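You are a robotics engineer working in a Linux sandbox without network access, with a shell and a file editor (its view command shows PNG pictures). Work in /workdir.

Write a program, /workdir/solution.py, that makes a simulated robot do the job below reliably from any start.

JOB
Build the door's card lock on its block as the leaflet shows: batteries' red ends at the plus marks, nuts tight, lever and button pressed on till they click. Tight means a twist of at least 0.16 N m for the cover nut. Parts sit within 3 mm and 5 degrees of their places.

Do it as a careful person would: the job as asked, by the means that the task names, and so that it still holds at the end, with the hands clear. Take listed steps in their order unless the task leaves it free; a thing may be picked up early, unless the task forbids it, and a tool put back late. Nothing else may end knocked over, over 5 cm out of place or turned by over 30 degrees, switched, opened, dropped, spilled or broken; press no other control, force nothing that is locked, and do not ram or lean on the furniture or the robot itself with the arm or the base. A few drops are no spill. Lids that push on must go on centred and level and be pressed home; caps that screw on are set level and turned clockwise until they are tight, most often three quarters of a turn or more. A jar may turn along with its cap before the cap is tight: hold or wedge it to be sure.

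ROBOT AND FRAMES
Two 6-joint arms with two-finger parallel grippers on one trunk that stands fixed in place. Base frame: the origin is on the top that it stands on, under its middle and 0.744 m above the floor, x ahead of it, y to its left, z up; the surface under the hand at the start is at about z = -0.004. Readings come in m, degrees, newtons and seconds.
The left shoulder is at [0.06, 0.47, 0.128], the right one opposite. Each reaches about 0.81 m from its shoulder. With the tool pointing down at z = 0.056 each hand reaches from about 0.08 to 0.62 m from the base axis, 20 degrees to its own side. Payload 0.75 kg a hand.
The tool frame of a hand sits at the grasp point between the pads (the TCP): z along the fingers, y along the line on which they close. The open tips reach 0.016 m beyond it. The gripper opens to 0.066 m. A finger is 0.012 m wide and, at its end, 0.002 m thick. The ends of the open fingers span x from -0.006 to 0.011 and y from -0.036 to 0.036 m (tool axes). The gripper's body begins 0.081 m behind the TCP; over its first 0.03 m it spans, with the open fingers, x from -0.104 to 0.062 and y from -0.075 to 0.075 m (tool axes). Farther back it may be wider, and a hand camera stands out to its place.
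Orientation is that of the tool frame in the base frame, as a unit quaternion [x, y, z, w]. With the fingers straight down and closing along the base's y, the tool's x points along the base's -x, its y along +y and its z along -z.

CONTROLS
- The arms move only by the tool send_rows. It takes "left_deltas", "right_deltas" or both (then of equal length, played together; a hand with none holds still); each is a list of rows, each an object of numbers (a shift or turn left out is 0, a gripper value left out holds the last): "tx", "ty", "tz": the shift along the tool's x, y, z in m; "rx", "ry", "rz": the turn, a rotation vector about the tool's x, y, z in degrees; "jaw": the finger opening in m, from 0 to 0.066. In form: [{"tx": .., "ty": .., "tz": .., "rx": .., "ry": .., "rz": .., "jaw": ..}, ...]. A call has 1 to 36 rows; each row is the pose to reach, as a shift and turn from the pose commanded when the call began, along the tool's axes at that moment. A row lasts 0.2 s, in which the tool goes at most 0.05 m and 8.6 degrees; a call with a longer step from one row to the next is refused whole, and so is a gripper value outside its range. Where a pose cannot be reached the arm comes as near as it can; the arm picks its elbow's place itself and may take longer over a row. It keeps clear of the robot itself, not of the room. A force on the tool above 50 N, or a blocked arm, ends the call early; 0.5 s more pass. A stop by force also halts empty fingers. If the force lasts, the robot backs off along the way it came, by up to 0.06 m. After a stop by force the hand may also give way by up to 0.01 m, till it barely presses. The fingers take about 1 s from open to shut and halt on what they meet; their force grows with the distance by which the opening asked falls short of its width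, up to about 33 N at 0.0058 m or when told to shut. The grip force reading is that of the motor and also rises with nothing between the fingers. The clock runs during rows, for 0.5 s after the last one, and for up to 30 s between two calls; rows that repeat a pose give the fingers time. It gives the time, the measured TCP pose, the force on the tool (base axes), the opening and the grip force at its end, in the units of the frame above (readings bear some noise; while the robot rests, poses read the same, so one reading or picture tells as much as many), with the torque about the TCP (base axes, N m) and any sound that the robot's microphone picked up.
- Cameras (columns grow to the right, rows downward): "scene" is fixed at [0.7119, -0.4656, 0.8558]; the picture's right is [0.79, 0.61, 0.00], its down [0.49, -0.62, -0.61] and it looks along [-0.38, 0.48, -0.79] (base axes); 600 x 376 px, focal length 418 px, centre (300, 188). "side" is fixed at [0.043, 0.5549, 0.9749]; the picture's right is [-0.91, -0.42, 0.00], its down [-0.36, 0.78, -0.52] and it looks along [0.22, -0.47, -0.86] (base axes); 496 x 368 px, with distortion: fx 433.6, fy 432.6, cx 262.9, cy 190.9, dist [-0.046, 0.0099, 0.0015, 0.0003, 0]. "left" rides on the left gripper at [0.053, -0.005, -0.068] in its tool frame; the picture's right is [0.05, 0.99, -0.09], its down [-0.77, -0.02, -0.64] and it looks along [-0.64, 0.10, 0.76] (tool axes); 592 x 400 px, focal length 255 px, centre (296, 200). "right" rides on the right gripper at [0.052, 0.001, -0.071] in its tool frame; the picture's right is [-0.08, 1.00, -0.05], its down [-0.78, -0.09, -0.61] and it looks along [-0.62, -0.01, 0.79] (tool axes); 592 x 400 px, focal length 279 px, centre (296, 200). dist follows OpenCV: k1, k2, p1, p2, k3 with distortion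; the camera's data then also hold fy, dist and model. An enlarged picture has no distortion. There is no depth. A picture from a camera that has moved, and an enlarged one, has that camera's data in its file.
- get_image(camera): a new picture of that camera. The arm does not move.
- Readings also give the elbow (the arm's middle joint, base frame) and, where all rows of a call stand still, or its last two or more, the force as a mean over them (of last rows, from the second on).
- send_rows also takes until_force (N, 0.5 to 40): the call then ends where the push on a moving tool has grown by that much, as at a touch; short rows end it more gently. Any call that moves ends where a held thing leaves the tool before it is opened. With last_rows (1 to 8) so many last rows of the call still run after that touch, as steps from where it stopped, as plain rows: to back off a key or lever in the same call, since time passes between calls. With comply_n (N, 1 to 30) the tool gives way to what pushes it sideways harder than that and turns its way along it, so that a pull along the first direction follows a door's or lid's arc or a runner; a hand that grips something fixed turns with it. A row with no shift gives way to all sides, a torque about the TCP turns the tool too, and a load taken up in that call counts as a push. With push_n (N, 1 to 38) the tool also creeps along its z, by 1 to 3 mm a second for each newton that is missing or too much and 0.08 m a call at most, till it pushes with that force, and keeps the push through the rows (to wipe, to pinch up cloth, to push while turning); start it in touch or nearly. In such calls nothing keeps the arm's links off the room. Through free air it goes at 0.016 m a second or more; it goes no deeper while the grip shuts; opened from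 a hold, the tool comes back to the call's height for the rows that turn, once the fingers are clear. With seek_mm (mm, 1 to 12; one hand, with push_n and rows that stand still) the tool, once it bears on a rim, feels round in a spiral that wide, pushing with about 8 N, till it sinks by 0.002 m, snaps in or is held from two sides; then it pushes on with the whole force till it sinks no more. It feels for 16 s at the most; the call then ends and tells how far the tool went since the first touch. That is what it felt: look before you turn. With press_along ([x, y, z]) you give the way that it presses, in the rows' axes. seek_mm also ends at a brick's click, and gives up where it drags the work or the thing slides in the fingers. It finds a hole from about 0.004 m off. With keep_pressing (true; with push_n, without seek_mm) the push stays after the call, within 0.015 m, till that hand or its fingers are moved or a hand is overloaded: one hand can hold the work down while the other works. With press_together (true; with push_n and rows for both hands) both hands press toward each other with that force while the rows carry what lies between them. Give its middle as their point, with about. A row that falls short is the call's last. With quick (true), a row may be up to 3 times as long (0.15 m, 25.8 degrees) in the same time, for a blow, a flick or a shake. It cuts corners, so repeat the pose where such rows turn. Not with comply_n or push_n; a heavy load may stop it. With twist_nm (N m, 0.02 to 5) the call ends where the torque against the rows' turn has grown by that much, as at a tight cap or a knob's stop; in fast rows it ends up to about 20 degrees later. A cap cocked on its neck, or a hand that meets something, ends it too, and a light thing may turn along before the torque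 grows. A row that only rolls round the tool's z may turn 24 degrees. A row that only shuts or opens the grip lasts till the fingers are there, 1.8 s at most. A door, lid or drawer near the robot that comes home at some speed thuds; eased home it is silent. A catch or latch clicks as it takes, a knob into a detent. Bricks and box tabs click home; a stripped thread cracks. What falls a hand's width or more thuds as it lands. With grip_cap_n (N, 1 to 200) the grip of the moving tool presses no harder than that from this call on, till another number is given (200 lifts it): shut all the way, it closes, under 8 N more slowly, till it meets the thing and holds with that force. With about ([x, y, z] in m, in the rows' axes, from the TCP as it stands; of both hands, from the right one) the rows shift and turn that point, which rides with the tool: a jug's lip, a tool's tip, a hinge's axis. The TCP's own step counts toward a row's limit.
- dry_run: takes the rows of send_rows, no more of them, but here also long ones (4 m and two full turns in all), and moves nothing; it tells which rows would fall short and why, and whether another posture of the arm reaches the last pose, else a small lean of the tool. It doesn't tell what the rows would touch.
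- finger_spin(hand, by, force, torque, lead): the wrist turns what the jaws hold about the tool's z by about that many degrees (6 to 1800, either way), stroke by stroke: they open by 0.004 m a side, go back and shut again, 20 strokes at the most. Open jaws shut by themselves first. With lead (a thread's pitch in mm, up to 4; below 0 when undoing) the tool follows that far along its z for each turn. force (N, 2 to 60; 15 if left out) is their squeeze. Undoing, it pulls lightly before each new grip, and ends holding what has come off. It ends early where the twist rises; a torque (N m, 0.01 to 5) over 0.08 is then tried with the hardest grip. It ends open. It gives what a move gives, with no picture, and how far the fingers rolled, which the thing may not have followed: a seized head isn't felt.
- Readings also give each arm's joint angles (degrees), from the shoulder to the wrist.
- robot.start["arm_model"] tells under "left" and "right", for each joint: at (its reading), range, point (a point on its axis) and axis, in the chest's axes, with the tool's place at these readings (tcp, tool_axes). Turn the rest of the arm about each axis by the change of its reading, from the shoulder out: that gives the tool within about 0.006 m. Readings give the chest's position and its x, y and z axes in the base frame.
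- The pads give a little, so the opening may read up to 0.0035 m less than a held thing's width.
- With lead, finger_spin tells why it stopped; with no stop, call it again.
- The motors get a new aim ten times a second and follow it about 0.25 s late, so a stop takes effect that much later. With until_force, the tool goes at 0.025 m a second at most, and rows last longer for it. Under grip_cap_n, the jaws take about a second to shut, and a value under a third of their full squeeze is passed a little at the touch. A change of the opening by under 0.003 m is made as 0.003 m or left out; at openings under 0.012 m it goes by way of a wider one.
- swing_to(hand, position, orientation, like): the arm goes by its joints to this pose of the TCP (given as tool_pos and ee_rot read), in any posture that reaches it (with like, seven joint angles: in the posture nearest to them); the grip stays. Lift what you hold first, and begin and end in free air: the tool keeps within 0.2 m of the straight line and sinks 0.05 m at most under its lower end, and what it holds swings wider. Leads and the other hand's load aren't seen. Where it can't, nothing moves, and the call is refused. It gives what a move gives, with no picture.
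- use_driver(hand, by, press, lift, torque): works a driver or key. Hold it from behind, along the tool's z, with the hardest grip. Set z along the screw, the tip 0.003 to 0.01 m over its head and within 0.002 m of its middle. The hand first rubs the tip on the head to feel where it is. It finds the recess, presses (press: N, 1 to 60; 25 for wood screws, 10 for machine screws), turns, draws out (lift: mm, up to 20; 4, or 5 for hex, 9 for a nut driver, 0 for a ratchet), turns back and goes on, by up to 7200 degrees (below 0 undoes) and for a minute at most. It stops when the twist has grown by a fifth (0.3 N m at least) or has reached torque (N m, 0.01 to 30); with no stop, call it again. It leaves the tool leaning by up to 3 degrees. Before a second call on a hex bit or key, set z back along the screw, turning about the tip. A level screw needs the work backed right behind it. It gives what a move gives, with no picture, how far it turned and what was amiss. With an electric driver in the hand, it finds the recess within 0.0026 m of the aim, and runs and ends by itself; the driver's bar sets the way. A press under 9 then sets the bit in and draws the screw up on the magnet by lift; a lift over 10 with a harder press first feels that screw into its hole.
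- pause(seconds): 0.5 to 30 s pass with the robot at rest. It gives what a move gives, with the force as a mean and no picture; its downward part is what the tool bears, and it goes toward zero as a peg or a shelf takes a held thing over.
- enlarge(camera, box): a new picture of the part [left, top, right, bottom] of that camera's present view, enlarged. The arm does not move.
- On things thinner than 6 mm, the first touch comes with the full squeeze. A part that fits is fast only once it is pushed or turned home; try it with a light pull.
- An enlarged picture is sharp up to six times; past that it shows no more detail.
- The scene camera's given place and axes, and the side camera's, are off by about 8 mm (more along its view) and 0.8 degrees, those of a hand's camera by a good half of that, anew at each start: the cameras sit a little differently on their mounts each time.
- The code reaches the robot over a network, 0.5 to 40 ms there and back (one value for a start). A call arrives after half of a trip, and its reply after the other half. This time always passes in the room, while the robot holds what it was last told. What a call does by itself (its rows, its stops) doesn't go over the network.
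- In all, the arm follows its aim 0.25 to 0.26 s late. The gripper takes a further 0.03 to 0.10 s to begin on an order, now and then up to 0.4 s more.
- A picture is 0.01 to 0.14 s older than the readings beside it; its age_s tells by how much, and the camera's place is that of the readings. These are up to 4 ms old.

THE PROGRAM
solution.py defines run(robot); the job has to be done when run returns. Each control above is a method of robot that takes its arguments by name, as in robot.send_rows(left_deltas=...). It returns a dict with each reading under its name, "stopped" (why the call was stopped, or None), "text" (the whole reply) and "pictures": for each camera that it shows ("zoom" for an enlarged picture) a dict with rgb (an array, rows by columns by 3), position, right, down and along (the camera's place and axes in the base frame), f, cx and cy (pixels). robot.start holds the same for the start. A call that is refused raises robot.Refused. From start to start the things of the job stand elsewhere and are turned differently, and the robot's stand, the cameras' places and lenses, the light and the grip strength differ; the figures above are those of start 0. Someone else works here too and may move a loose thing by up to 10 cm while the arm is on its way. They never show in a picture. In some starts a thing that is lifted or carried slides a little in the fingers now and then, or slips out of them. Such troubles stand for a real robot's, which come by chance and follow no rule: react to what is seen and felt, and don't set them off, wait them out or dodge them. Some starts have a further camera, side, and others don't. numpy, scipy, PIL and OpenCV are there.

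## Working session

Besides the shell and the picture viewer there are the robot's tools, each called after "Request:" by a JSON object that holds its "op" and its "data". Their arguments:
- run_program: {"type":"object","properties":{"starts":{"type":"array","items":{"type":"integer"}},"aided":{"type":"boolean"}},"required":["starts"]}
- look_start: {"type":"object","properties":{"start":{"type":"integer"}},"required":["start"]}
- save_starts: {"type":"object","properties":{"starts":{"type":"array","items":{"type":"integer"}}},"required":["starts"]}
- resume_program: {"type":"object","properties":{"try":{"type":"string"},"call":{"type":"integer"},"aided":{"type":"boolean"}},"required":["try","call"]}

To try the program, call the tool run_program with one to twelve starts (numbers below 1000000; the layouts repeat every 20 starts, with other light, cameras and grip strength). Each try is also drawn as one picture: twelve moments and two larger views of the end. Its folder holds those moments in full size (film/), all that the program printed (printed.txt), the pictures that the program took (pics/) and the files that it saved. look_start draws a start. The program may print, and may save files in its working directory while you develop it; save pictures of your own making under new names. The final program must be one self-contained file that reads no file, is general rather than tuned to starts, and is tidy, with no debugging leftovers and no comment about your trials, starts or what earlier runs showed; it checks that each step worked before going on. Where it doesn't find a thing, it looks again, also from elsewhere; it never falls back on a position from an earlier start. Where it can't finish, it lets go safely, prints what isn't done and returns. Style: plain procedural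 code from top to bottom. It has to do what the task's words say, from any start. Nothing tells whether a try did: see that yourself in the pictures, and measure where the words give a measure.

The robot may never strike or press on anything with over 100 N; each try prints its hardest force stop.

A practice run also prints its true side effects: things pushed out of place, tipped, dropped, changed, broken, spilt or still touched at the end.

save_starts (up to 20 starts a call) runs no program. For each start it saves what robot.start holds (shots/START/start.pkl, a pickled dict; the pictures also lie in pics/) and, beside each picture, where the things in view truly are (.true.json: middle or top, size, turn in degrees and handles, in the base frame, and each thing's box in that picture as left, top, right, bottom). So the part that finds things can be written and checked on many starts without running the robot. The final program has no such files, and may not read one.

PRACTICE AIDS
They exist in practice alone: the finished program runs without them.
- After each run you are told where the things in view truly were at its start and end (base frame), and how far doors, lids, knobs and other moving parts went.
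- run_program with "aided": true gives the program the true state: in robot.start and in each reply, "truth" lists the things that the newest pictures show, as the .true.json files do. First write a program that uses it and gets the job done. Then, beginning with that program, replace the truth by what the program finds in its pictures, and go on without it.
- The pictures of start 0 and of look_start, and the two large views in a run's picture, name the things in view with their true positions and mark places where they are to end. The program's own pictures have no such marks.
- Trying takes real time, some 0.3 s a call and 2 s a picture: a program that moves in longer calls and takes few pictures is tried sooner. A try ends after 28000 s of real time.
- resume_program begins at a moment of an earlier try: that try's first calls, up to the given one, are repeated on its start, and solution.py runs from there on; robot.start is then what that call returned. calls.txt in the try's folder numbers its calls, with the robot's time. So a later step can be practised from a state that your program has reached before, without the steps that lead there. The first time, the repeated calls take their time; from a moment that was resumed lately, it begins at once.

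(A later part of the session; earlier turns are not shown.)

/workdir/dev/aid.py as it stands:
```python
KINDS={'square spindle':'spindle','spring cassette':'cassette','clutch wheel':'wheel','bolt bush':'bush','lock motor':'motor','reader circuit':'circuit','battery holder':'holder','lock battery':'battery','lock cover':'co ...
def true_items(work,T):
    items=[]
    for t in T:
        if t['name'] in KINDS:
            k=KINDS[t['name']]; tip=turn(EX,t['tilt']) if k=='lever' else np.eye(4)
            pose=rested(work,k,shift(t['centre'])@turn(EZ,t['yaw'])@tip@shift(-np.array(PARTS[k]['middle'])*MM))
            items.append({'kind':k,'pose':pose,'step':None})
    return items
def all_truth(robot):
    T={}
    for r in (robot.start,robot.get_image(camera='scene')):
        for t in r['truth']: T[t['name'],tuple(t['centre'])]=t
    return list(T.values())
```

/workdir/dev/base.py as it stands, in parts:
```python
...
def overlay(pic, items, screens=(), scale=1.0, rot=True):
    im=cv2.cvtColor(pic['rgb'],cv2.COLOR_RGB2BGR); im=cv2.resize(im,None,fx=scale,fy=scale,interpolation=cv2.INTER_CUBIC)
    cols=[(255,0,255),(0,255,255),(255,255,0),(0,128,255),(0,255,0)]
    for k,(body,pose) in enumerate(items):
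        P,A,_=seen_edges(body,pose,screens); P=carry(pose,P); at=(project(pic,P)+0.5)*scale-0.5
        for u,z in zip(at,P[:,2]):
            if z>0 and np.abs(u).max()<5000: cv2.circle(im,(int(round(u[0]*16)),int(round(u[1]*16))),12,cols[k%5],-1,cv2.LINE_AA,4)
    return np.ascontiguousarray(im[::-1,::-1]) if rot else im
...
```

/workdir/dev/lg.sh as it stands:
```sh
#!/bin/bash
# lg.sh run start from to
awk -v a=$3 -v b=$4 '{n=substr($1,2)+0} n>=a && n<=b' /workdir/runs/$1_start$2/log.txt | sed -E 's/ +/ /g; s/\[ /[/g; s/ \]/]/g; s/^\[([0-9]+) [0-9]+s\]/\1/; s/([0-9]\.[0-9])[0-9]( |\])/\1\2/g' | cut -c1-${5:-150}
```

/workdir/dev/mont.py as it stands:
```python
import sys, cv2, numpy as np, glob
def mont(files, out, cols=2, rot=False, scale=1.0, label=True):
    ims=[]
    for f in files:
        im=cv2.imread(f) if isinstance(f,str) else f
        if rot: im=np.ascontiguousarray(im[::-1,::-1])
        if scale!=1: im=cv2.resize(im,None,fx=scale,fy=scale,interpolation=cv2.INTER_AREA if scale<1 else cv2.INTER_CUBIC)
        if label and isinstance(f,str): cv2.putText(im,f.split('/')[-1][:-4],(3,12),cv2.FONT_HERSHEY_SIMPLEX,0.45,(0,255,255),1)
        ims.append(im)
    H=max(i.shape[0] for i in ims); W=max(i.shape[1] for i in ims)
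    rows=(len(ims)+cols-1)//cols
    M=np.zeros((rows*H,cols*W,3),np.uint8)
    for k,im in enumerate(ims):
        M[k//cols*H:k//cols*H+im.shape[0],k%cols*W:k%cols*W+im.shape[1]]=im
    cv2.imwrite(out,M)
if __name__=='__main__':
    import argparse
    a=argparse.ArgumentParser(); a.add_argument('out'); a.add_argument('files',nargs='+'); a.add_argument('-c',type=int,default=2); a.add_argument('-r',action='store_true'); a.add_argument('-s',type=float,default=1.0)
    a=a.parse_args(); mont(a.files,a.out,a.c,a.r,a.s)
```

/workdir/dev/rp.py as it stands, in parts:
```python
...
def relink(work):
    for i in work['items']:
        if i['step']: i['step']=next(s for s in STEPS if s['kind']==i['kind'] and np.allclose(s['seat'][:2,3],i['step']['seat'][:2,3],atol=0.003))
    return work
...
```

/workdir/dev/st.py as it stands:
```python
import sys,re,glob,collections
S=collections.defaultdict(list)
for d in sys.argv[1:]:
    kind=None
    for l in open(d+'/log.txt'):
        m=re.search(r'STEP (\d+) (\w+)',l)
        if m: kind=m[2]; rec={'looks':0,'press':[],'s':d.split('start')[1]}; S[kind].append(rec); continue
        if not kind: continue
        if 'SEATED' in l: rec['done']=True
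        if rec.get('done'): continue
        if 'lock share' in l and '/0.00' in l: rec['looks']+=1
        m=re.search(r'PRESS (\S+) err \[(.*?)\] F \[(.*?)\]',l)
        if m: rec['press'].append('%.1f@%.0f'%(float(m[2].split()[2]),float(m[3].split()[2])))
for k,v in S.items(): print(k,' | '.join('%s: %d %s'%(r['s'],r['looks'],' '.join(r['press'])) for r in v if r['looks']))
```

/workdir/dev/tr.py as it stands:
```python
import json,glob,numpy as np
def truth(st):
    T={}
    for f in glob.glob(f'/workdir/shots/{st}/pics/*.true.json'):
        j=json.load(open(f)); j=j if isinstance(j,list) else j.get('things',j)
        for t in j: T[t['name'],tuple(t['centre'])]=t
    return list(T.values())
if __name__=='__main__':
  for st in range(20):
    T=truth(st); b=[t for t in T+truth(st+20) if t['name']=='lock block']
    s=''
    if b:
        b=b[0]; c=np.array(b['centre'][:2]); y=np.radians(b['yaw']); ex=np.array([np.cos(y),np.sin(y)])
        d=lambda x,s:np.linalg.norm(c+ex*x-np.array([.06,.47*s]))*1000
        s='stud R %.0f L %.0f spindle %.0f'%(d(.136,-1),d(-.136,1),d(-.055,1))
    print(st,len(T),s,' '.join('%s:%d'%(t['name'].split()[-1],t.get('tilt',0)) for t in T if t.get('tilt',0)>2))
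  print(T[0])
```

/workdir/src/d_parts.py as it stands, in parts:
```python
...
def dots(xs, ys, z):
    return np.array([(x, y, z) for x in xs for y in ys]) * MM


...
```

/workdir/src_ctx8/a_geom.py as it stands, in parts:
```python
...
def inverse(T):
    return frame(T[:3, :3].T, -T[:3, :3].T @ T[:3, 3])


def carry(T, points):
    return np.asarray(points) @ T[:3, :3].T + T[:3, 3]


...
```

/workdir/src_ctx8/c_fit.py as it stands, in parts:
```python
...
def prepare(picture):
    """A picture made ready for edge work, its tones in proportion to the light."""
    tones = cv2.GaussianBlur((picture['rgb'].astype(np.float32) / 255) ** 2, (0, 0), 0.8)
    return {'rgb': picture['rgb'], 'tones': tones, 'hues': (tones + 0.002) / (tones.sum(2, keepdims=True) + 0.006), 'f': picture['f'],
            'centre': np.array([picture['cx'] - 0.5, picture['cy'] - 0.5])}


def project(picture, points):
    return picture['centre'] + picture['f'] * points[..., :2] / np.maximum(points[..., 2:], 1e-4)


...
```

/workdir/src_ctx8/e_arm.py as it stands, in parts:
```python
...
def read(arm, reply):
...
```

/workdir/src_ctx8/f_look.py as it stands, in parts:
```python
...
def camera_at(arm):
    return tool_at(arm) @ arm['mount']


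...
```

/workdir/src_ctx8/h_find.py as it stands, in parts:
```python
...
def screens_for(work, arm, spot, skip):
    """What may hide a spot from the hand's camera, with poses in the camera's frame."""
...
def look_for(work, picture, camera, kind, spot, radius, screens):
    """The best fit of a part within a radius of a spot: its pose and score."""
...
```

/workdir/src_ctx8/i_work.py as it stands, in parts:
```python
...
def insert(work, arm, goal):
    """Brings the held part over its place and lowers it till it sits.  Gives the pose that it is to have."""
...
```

```bash
cd /workdir && dev/lg.sh 033 75 80 112 150 | grep -v "travel\|glide"; echo ...; dev/lg.sh 033 75 113 185 150 | grep "feel\|measure\|SEATED\|PRESS\|plan"; echo; dev/lg.sh 033 77 86 150 150 | grep "SEATED\|PRESS\|STEP\|TROUB\|measure"
```

```text
91 FOUND 16 views cpu 27 spindle 1.0 [425 211 36] t1; cassette 0.7 [395 269 8] t0; bush 0.8 [290 323 9] t1; wheel 0.7 [300 91 8] t1; motor 0.5 [220 13
91 STEP 0 spindle cpu 33
91 plan spindle left w 8.0 tilt -8 direct q [32. 20. 93. 7. 63. 117.] cpu 0.2
94 measure spindle True share 0.7 moved [0.6 -0.7 0.3 -0.6 -0.2 7.1] tilt 0.0 rest 0.3
96 measure spindle True share 0.8 moved [0.3 0.5 0.2 -0.0 0.0 -2.7] tilt 0.0 rest 0.5
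99 feel err [0.1 0.1 -0.0 0.0 -0.2 -0.1] F [8.2 -5.2 -0.2] z 68.0
100 feel err [-0.1 -0.6 -0.9 -0.3 -0.1 -0.] F [0.7 -0.1 -5.3] z 91.1
102 held share 0.75/0.7 open 6.8 moved [0.3 0.0 -0.5 -0.3 0.3 -0.1]
104 held share 0.80/0.8 open 6.8 moved [0.0 0.1 -0.0 -0.1 -0.0 -0.0]
104 lock share 0.89/0.8 trim [-0.2 1.0 -0.4 0.0 -0.1 -0.0]
106 held share 0.79/0.7 open 6.8 moved [-0.0 0.3 -0.0 -0.2 -0.0 -0.0]
106 lock share 0.85/0.0 trim [0.0 -0.5 0.0 -0.0 -0. -0.0]
109 feel err [0.5 -0.2 5.3 -0.4 -0.2 0.1] F [0.5 0.2 8.3] z 111.2
111 held share 0.74/0.7 open 6.8 moved [0. 0.0 -0.0 -0.0 -0.0 0.0]
111 lock share 0.88/0.0 trim [0.1 0.0 0.1 0. -0.0 -0.]
...
114 feel err [0.5 -0.8 5.6 -0.0 -0.4 -0.0] F [4.5 -5.7 11.9] z 111.3
119 feel err [0.2 -0.8 4.2 -0.1 -0.2 -0.5] F [8.2 -11.8 0.6] z 110.0
124 feel err [1.2 -0.0 5.2 -0.4 0.0 0.2] F [4.5 -4.2 12.7] z 111.0
129 feel err [0.0 -0.1 4.9 -0.6 -0.1 -0.3] F [9.2 -10.7 3.8] z 110.7
134 feel err [0.7 -0.4 5.5 -0.5 -0.0 0.2] F [1.4 -0.5 10.3] z 111.4
139 feel err [0.0 -1.1 3.6 -0.1 -0.1 -0.5] F [0.7 -2.2 2.8] z 109.6
144 feel err [1.7 1. 5.3 -0.1 0.1 0.6] F [0.5 0.3 8.] z 111.5
146 feel err [-0.6 0.2 -3. -0.0 0.2 -0.1] F [-8. 9.7 -4.3] z 153.5
151 feel err [-0.6 0.9 1.1 0.1 -0.0 -0.2] F [-2.7 10.1 4.9] z 66.8
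154 feel err [-0.1 0.8 -2.8 0.5 0.1 -0.3] F [0.3 -1.5 -5.1] z 78.3
155 plan spindle left w 8.0 tilt -8 direct q [75. 37. 66. -2. 85. -6.] cpu 0.1
157 measure spindle True share 0.7 moved [-1.6 1.9 0.5 0.0 -0.0 -1.3] tilt 0.0 rest 0.5
159 measure spindle True share 0.6 moved [0.1 0.3 -0.2 0.0 0. 0.2] tilt 0.0 rest 0.3
165 feel err [-0.9 0.8 -2.2 0.0 0.1 -0.0] F [0. -1.2 -5.2] z 80.0
175 feel err [0.0 -0.4 0.1 -0.4 -0.0 0.1] F [-1.4 2.1 0.1] z 108.7
176 feel err [0.4 -0.0 0.8 0.0 -0.3 -0.2] F [2.1 -2.4 5.4] z 96.4
177 PRESS 14 err [0.7 0.2 0.7 -0.3 -0. 0.1] F [-3.4 5.1 23.8]
180 feel err [-1.0 1.2 -2.8 0.1 -0.0 -0.1] F [1.6 -2.1 -4.9] z 107.6
182 SEATED spindle share 0.79/0.8 score 0.7 off [0.0 0.3 0.0 0.0 0.0 1.8] False
182 plan cassette left w 44.0 tilt -8 direct q [27. 19. 106. 9. 57. 73.] cpu 0.7
184 measure cassette True share 0.6 moved [1. 0.2 0.2 -0.3 0.0 -2.2] tilt 0.0 rest 0.1

86 PRESS 14 err [0.4 0.0 1.3 -0.3 -0.4 -0.3] F [2.2 -3.2 25.5]
87 PRESS 22 err [0.3 0.2 1.2 -0.3 -0.4 0.0] F [0.6 -1.3 33.7]
88 PRESS 28 err [0.3 0.6 1.2 -0.2 -0.4 0.1] F [1.1 -0.1 41.3]
93 SEATED spindle share 0.66/0.6 score 0.6 off [0.0 0.0 0.0 -0.1 0.1 -0.0] False
93 STEP 1 cassette cpu 26
96 measure cassette True share 0.6 moved [0.3 -0.1 0.4 -0.2 -0.2 -1.6] tilt 0.0 rest 0.4
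98 measure cassette True share 0.6 moved [-0.0 0.3 0.3 0.0 0. -0.3] tilt 0.0 rest 0.7
112 PRESS 14.8 err [0.9 -0.2 0.4 -0.0 -0.3 -0.3] F [-3.5 4. 21.9]
117 SEATED cassette share 0.56/0.7 score 0.7 off [0.8 0.7 3.9 0.3 0.1 -0.1] False
119 SEATED cassette share 0.60/0.6 score 0.5 off [-0.1 0.4 0.0 -0.2 -0.0 -0.3] False
119 TROUBLE the cassette does not sit as it should ['do_step', 'check_seated']
119 STEP 1 cassette cpu 28
121 measure cassette True share 0.6 moved [0.0 0.8 -4.1 -0.2 0.2 -20.8] tilt 0.0 rest 45.8
123 measure cassette True share 0.7 moved [-0.4 0.0 -0.7 -1.4 2.5 20.9] tilt 2.9 rest 43.9
126 measure cassette True share 0.8 moved [0.3 -0.0 0.4 1.8 -2.2 -1.5] tilt 0.0 rest 45.5
128 measure cassette True share 0.7 moved [0.2 -0.0 0.4 0.0 -0.0 -3.2] tilt 0.0 rest 46.0
149 PRESS 14.8 err [0.2 0.5 -0.4 -0.0 0.0 0.0] F [-5.5 4.2 19.7]
```

```bash
cd /workdir && rm -f v/a.png; d=runs/033_start75; e=runs/033_start77; ls $d | grep "^o01[0-7]" | tr '\n' ' '; python3 dev/mont.py v/a.png $d/o0096_m_spindle.jpg $d/o0102_h_spindle.jpg $d/o0106_h_spindle.jpg $d/o0111_h_spindle.jpg $d/o0172_h_spindle.jpg $d/o0182_c_spindle.jpg $e/o0117_c_cassette.jpg $e/o0119_c_cassette.jpg -c 4 -s 0.8
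```

```text
o0102_h_spindle.jpg o0104_h_spindle.jpg o0106_h_spindle.jpg o0111_h_spindle.jpg o0116_h_spindle.jpg o0121_h_spindle.jpg o0126_h_spindle.jpg o0131_h_spindle.jpg o0136_h_spindle.jpg o0141_h_spindle.jpg o0149_h_spindle.jpg o0157_m_spindle.jpg o0159_m_spindle.jpg o0167_h_spindle.jpg o0170_h_spindle.jpg o0172_h_spindle.jpg 
```

View /workdir/v/a.png

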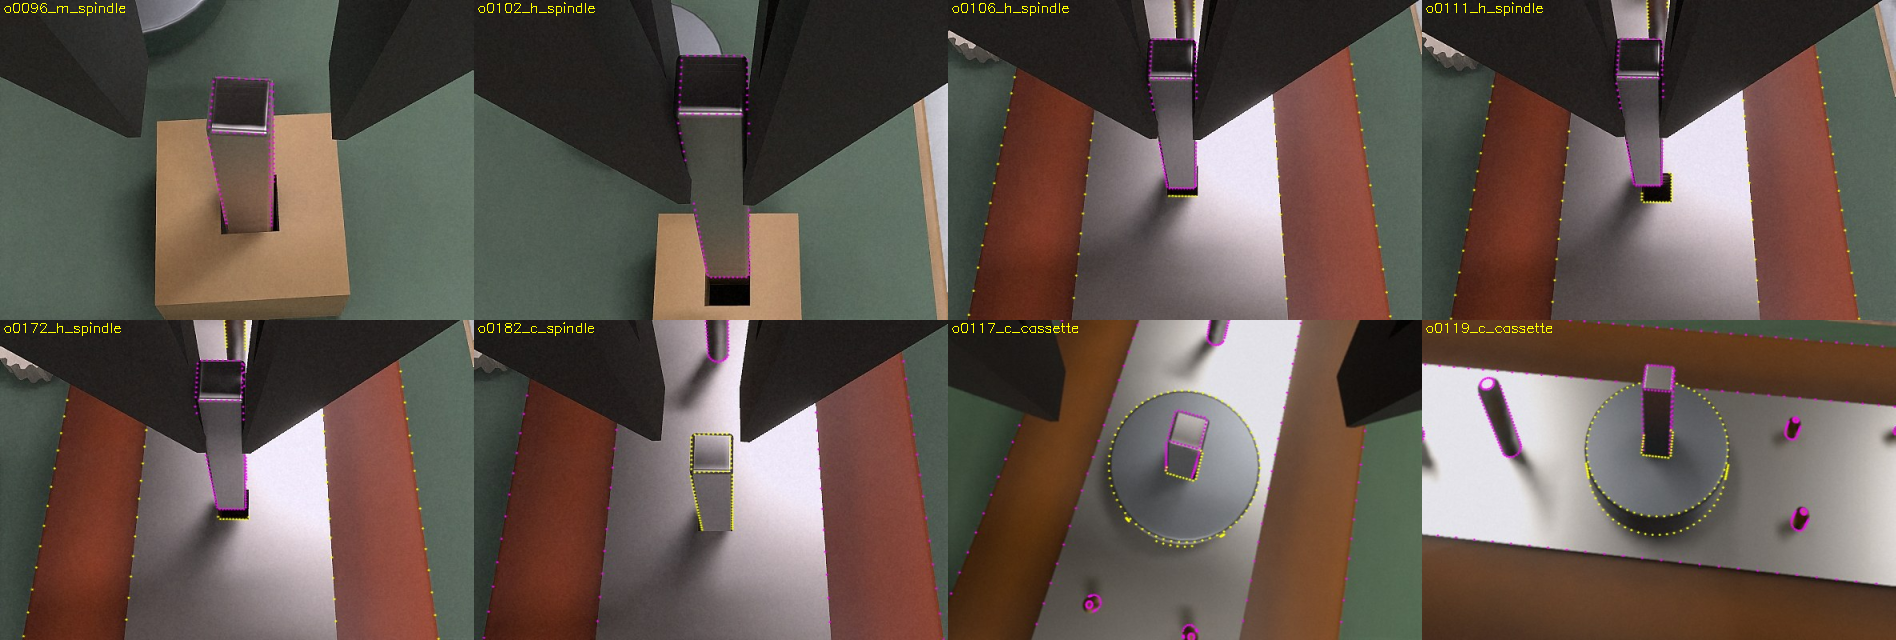

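```bash
cd /workdir && python3 dev/st.py runs/033_* | cut -c1-400 | head -16; cat > /tmp/t3.py <<'E'
exec(open('/workdir/dev/rp.py').read())
d='runs/033_start72'
V=pickle.load(open(d+'/views_143.pkl','rb')); work=relink(pickle.load(open(sorted(glob.glob(d+'/state_143*'))[0],'rb')))
stand=carry(work['board'],np.r_[SPINDLE_STAND,0]*MM); ims=[]
for v in V:
    arm=dict(work['arms'][v['arm']],q=v['q'],trim=np.eye(4),opening=OPEN)
    pic=prepare(dict(rgb=cv2.imread(d+'/'+v['file'])[...,::-1],f=v['f'],cx=v['centre'][0]+.5,cy=v['centre'][1]+.5))
    u=project(pic,carry(inverse(camera_at(arm)),stand))
    if 0<u[0]<1184 and 0<u[1]<400:
        pose,score=look_for(work,pic,camera_at(arm),'spindle',stand,4*MM,screens_for(work,arm,stand,()))
        print(v['file'],u,score)
        im=overlay(pic,[(PARTS['spindle']['body'],inverse(camera_at(arm))@pose)] if pose is not None else [],scale=3,rot=False); im=np.pad(im,((180,180),(180,180),(0,0))); x,y=(u*3).astype(int); ims.append(im[y:y+360,x:x+360])
cv2.imwrite('v/a.png',np.hstack(ims))
E
rm -f v/a.png; python3 /tmp/t3.py
```

```text
spindle 66: 1 -0.2@22 | 67: 1 -4.6@20 | 68: 1 -0.6@22 | 69: 1 -1.4@21 | 70: 1 -0.4@19 | 71: 1 -0.6@26 | 72: 1 1.4@24 1.3@35 -0.5@43 | 73: 1 -1.9@24 | 74: 1 -5.8@20 | 75: 8  | 75: 1 0.7@24 | 76: 1 1.5@26 1.5@29 1.5@40 | 77: 1 1.4@26 1.3@34 1.3@41
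cassette 66: 1 -0.1@19 | 67: 1 -1.0@23 | 68: 1 -0.4@25 | 69: 1 -0.1@24 | 70: 1 -0.1@23 | 71: 1 -0.1@22 | 72: 1 -0.6@21 | 73: 1 -0.4@21 | 74: 1 0.1@24 | 75: 2 -0.6@26 | 76: 1 0.1@27 | 77: 1 0.4@22 | 77: 2 -0.5@20
bush 66: 1 -0.0@26 | 67: 1 -1.1@24 | 68: 1 -0.3@24 | 69: 1 -0.4@25 | 70: 1 0.0@25 | 71: 1 -0.1@30 | 72: 1 -0.8@24 | 73: 1 -0.5@22 | 74: 1 -0.2@23 | 75: 2 -0.3@27 | 76: 1 -0.5@26 | 77: 1 -0.4@26
wheel 66: 1 0.4@22 | 67: 1 -1.1@21 | 68: 1 0.4@22 | 69: 1 -0.2@26 | 70: 1 0.3@20 | 71: 1 -0.0@29 | 72: 4 -0.3@27 | 73: 1 -0.0@26 | 74: 1 -0.1@20 | 75: 1 0.5@23 | 76: 1 0.3@22 | 77: 2 0.0@20
motor 66: 1 0.5@20 | 67: 1 -0.4@22 | 68: 1 0.4@26 | 69: 1 0.1@22 | 70: 1 0.3@20 | 71: 1 0.3@20 | 72: 1 -0.0@22 | 73: 1 -0.2@24 | 74: 1 0.3@21 | 75: 2 -0.1@22 | 76: 1 0.2@23 | 77: 1 -0.1@26
circuit 66: 1 0.4@21 | 67: 1 0.0@25 | 68: 1 0.1@24 | 69: 1 -0.3@26 | 70: 1 0.4@24 | 71: 1 0.3@20 | 72: 1 0.1@19 | 73: 1 -0.1@22 | 74: 1 0.2@21 | 75: 3 0.2@20 | 76: 1 -0.4@24 | 77: 1 0.4@25
holder 66: 1 -0.1@22 | 67: 1 -0.3@22 | 68: 1 -0.2@24 | 69: 1 -0.1@26 | 70: 1 -0.1@20 | 71: 1 -0.4@20 | 72: 1 -0.4@19 | 73: 1 -0.3@20 | 74: 1 -0.3@22 | 75: 1 -0.2@22 | 76: 1 -0.5@23 | 77: 1 -0.3@26
battery 66: 1 -0.7@7 | 66: 1 1.6@8 1.4@22 1.1@32 | 68: 1 1.8@10 -0.9@17 | 68: 1 1.6@12 -0.7@19 | 68: 1 1.8@9 -1.3@15 | 69: 1 3.1@12 1.7@20 1.6@25 1.4@34 | 70: 1 1.2@10 0.0@16 | 70: 1 0.6@8 | 70: 1 1.0@6 | 71: 1 3.5@8 0.3@16 | 71: 1 2.4@11 -2.1@16 | 71: 1 2.8@8 0.8@16 | 72: 1 2.7@11 2.2@20 0.6@26 | 72: 1 2.6@10 1.0@18 | 72: 1 2.6@15 2.4@21 2.2@30 1.8@43 | 73: 1 3.5@9 -0.0@16 | 73: 1 1.1@7 | 73: 1 1
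cover 68: 2 0.3@26 | 70: 2 0.6@27 | 71: 2 0.6@26 | 72: 2 -0.2@27 | 73: 2 -0.0@24 | 74: 2 -0.1@28 | 75: 2 0.4@25
nut 68: 1  | 68: 1  | 70: 2  | 70: 1  | 71: 1  | 72: 1  | 72: 1  | 73: 1  | 74: 1  | 74: 1  | 75: 1  | 75: 1 
lever 68: 1 -0.9@10 -0.1@6 | 70: 1 -0.9@12 -0.0@8 | 72: 1 -0.2@6 -0.1@8 | 74: 1 1.2@11 0.2@20 0.2@30 -1.8@38 | 75: 1 -0.4@12 -0.9@24 -0.4@30 0.1@14
button 68: 1 1.3@11 1.1@17 0.9@25 -0.3@33 0.2@8 | 70: 1 1.2@10 0.2@21 -0.0@10 | 72: 2 0.9@6 -0.1@14 0.0@13 | 74: 2 0.3@8 0.3@6 | 75: 2 1.8@6 0.7@13 0.6@12
v0101_pan.jpg [484.79 292.81] 0.2407519500585064
v0124_pan.jpg [1041.9   178.96] 0.12355073604796322
v0127_pan.jpg [732.12  52.9 ] 0.10155723128933566
```

View /workdir/v/a.png

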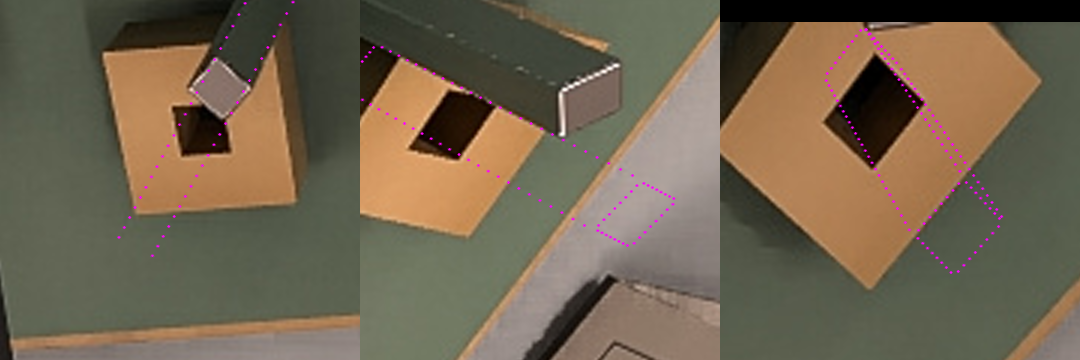

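```bash
cd /workdir && python3 - <<'E'
import sys; sys.path.insert(0,'/workdir/dev')
from tr import *
for st in list(range(20)):
    s=''
    for k in (st,st+20):
        T=truth(k); b=[t for t in T if t['name']=='lock block']
        if not b: continue
        b=b[0]; y=np.radians(b['yaw']); R=np.array([[np.cos(y),np.sin(y)],[-np.sin(y),np.cos(y)]])
        for t in T:
            p=R@(np.array(t['centre'][:2])-b['centre'][:2])*1000
            if 'spindle' in t['name']: s+=' (%.0f,%.0f,z%.0f,%.0f)'%(p[0]+240,p[1]-50,(t['centre'][2]-b['centre'][2])*1000,(t['yaw']-b['yaw']+45)%90-45)
    print(st,s,end=' | ')
E
cat dev/sv.py; ls data
```

```text
0  (-14,-22,z-8,-17) (-14,-22,z-8,-17) | 1  (-1,-1,z-8,18) (-1,-1,z-8,18) | 2  (-0,-2,z-8,-1) (-0,-2,z-8,-1) | 3  (-1,-1,z-8,-45) (0,-1,z-8,-45) | 4  (0,-1,z-9,-18) (0,-1,z-9,-18) | 5  (0,-0,z-8,8) (0,-0,z-8,8) | 6  (-0,-1,z-9,-18) (-0,-1,z-9,-18) | 7  (-1,-24,z-8,14) (-1,-24,z-8,14) | 8  (0,-1,z-8,0) (0,-1,z-8,0) | 9  (1,1,z-9,18) (1,1,z-9,18) | 10  (-0,-2,z-8,-17) | 11  (1,0,z-9,18) (1,0,z-9,18) | 12  (-15,-21,z-8,42) (-15,-21,z-8,42) | 13  (-1,-2,z-9,19) (-1,-2,z-9,18) | 14  (-21,-4,z-9,-32) (-21,-4,z-9,-32) | 15  (-1,-2,z-8,-6) (-1,-2,z-8,-6) | 16  (0,-1,z-8,-18) (0,-1,z-8,-18) | 17  (-0,2,z-9,-18) (1,2,z-9,-18) | 18  (-0,0,z-8,-18) | 19  (1,-1,z-8,18) (1,-1,z-8,18) | exec(open('/workdir/dev/base.py').read()); exec(open('/workdir/dev/aid.py').read())
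def load_views(d):
    work=load_state(glob.glob(d+'/state_*_s.pkl')[0]); V,T=pickle.load(open(d+'/views.pkl','rb'))
    for v in V:
        rgb=np.array(Image.open(d+'/'+v['file']).convert('RGB'))
        if v['tag']=='pan' and 'side_by_side' in globals(): rgb=side_by_side(rgb[:,:592],rgb[:,592:])
        v['pic']=prepare(dict(rgb=rgb,f=v['f'],cx=v['centre'][0]+.5,cy=v['centre'][1]+.5))
        v['a']=dict(work['arms'][v['arm']],q=v['q'],trim=np.eye(4)); v['camera']=camera_at(v['a'])
    work.setdefault('board',work['block'])
    return work,V,T
DIRS=[d for d in sorted(glob.glob('/workdir/data/0*')) if glob.glob(d+'/views.pkl')]
def chroma(pic):
    t=pic['tones']+0.002; return dict(pic,tones=(t/t.sum(2,keepdims=True)).astype(np.float32))
029_start40
029_start41
029_start43
029_start44
029_start45
029_start46
029_start47
029_start50
029_start56
029_start59
```

```bash
cd /workdir && cat >> dev/rp.py <<'E'
def survey_views(d,n=0):
    """work (as after that survey), list of (arm, picture, record)"""
    f=sorted(glob.glob(d+'/views_*.pkl'),key=lambda f:int(f.split('_')[-1][:-4]))[n]; call=int(f.split('_')[-1][:-4])
    st=min(glob.glob(d+'/state_*.pkl'),key=lambda f:abs(int(f.split('_')[-2])-call)); work=relink(pickle.load(open(st,'rb'))); out=[]
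    for v in pickle.load(open(f,'rb')):
        arm=dict(work['arms'][v['arm']],q=v['q'],trim=np.eye(4),opening=OPEN)
        out.append((arm,prepare(dict(rgb=cv2.imread(d+'/'+v['file'])[...,::-1],f=v['f'],cx=v['centre'][0]+.5,cy=v['centre'][1]+.5)),v))
    return work,out
E
cat > /tmp/t3.py <<'E'
exec(open('/workdir/dev/rp.py').read())
for d in sys.argv[1:]:
    work,V=survey_views(d); stand=carry(work['board'],np.r_[SPINDLE_STAND,0]*MM); work['items'][0]['pose']=None; t=time.time()
    for k,(arm,pic,v) in enumerate(V):
        u=project(pic,carry(inverse(camera_at(arm)),stand))
        if -50<u[0]<1234 and -50<u[1]<450:
            R=[]
            for off in dots((0,-21,21),(0,-21,21),0):
                spot=stand+work['board'][:3,:3]@off
                pose,score=look_for(work,pic,camera_at(arm),'spindle',spot,12*MM if off.any() else 4*MM,screens_for(work,arm,stand,()))
                if pose is not None: R.append((round(score,2),(carry(inverse(work['board']),pose[:3,3])[:2]*1000-SPINDLE_STAND).round().astype(int).tolist()))
            print(d[-2:],k,u.round(),sorted(R)[::-1][:3])
    print('%.1fs'%(time.time()-t))
E
python3 /tmp/t3.py runs/033_start72 runs/032_start60 runs/033_start67 runs/033_start74 runs/033_start75 runs/033_start70 runs/032_start63| sed 's/np.float64//g'; grep -h -o "FOUND [0-9]* views cpu [0-9]* spindle [0-9.]*" runs/033_*/log.txt | tr '\n' ';'
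```

```text
72 2 [485. 291.] [((0.51), [-14, -23]), ((0.27), [16, 45]), ((0.25), [-18, -27])]
72 3 [443.  -1.] [((0.1), [-21, 5]), ((0.07), [-21, 12]), ((0.06), [-1, 4])]
72 9 [1049.  177.] [((0.49), [-15, -21]), ((0.28), [-4, -16]), ((0.25), [-11, -10])]
72 10 [732.  54.] [((0.24), [-21, 13]), ((0.22), [-13, 13]), ((0.18), [18, 45])]
4.7s
60 2 [663. 365.] [((0.51), [-12, -21]), ((0.51), [-12, -21]), ((0.33), [13, -6])]
60 3 [694. 139.] [((0.34), [-13, -21]), ((0.33), [-13, -21]), ((0.22), [20, 46])]
2.8s
67 2 [607. 359.] [((0.56), [-2, -24]), ((0.31), [20, 46]), ((0.31), [20, 46])]
67 3 [608. 139.] [((0.52), [-2, -23]), ((0.37), [-14, 7]), ((0.33), [17, 16])]
67 9 [1158.   91.] [((0.51), [-2, -24]), ((0.39), [-10, -24]), ((0.26), [18, -23])]
67 10 [903.  11.] [((0.31), [20, 46]), ((0.25), [20, -37]), ((0.23), [20, -49])]
67 11 [210. 136.] [((0.46), [3, -21]), ((0.3), [9, -21]), ((0.3), [-6, 17])]
6.3s
74 2 [481. 357.] [((0.49), [-23, -5]), ((0.19), [17, 47]), ((0.17), [-26, -14])]
74 3 [443.  96.] [((0.54), [-21, -5]), ((0.24), [19, 50]), ((0.12), [-17, -8])]
74 9 [1116.  210.] [((0.6), [-25, -6]), ((0.47), [-26, -9]), ((0.23), [-16, -12])]
74 10 [785. 116.] [((0.51), [-23, -6]), ((0.51), [-23, -6]), ((0.32), [-28, 20])]
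5.4s
75 2 [524. 340.] [((0.46), [0, -1]), ((0.27), [15, 46]), ((0.25), [4, 6])]
75 3 [504.  91.] [((0.51), [1, -1]), ((0.29), [16, 47]), ((0.18), [-11, 50])]
75 9 [1113.  167.] [((0.6), [-2, 1]), ((0.42), [0, 8]), ((0.37), [-3, -8])]
75 10 [810.  70.] [((0.66), [-1, -2]), ((0.34), [0, 7]), ((0.32), [-21, 8])]
75 11 [51. 86.] [((0.42), [2, 1]), ((0.36), [-20, 1]), ((0.36), [-35, -20])]
6.4s
70 2 [621. 425.] [((0.22), [-16, -13]), ((0.21), [20, 45]), ((0.17), [-12, -13])]
70 3 [626. 216.] [((0.62), [1, -1]), ((0.31), [21, 47]), ((0.31), [21, 47])]
2.3s
63 2 [620. 446.] [((0.22), [26, -18]), ((0.19), [23, -27]), ((0.19), [21, -35])]
63 3 [627. 235.] [((0.54), [1, -2]), ((0.39), [11, -5]), ((0.29), [18, 44])]
2.3s
FOUND 8 views cpu 25 spindle 1.00;FOUND 12 views cpu 37 spindle 0.45;FOUND 8 views cpu 19 spindle 1.00;FOUND 8 views cpu 34 spindle 1.00;FOUND 8 views cpu 34 spindle 1.00;FOUND 8 views cpu 35 spindle 1.00;FOUND 16 views cpu 31 spindle ;FOUND 16 views cpu 7 spindle ;FOUND 16 views cpu 8 spindle 0.25;FOUND 8 views cpu 21 spindle 1.00;FOUND 11 views cpu 34 spindle 0.52;FOUND 16 views cpu 27 spindle 1.00;FOUND 8 views cpu 21 spindle 1.00;FOUND 8 views cpu 18 spindle 1.00;
```

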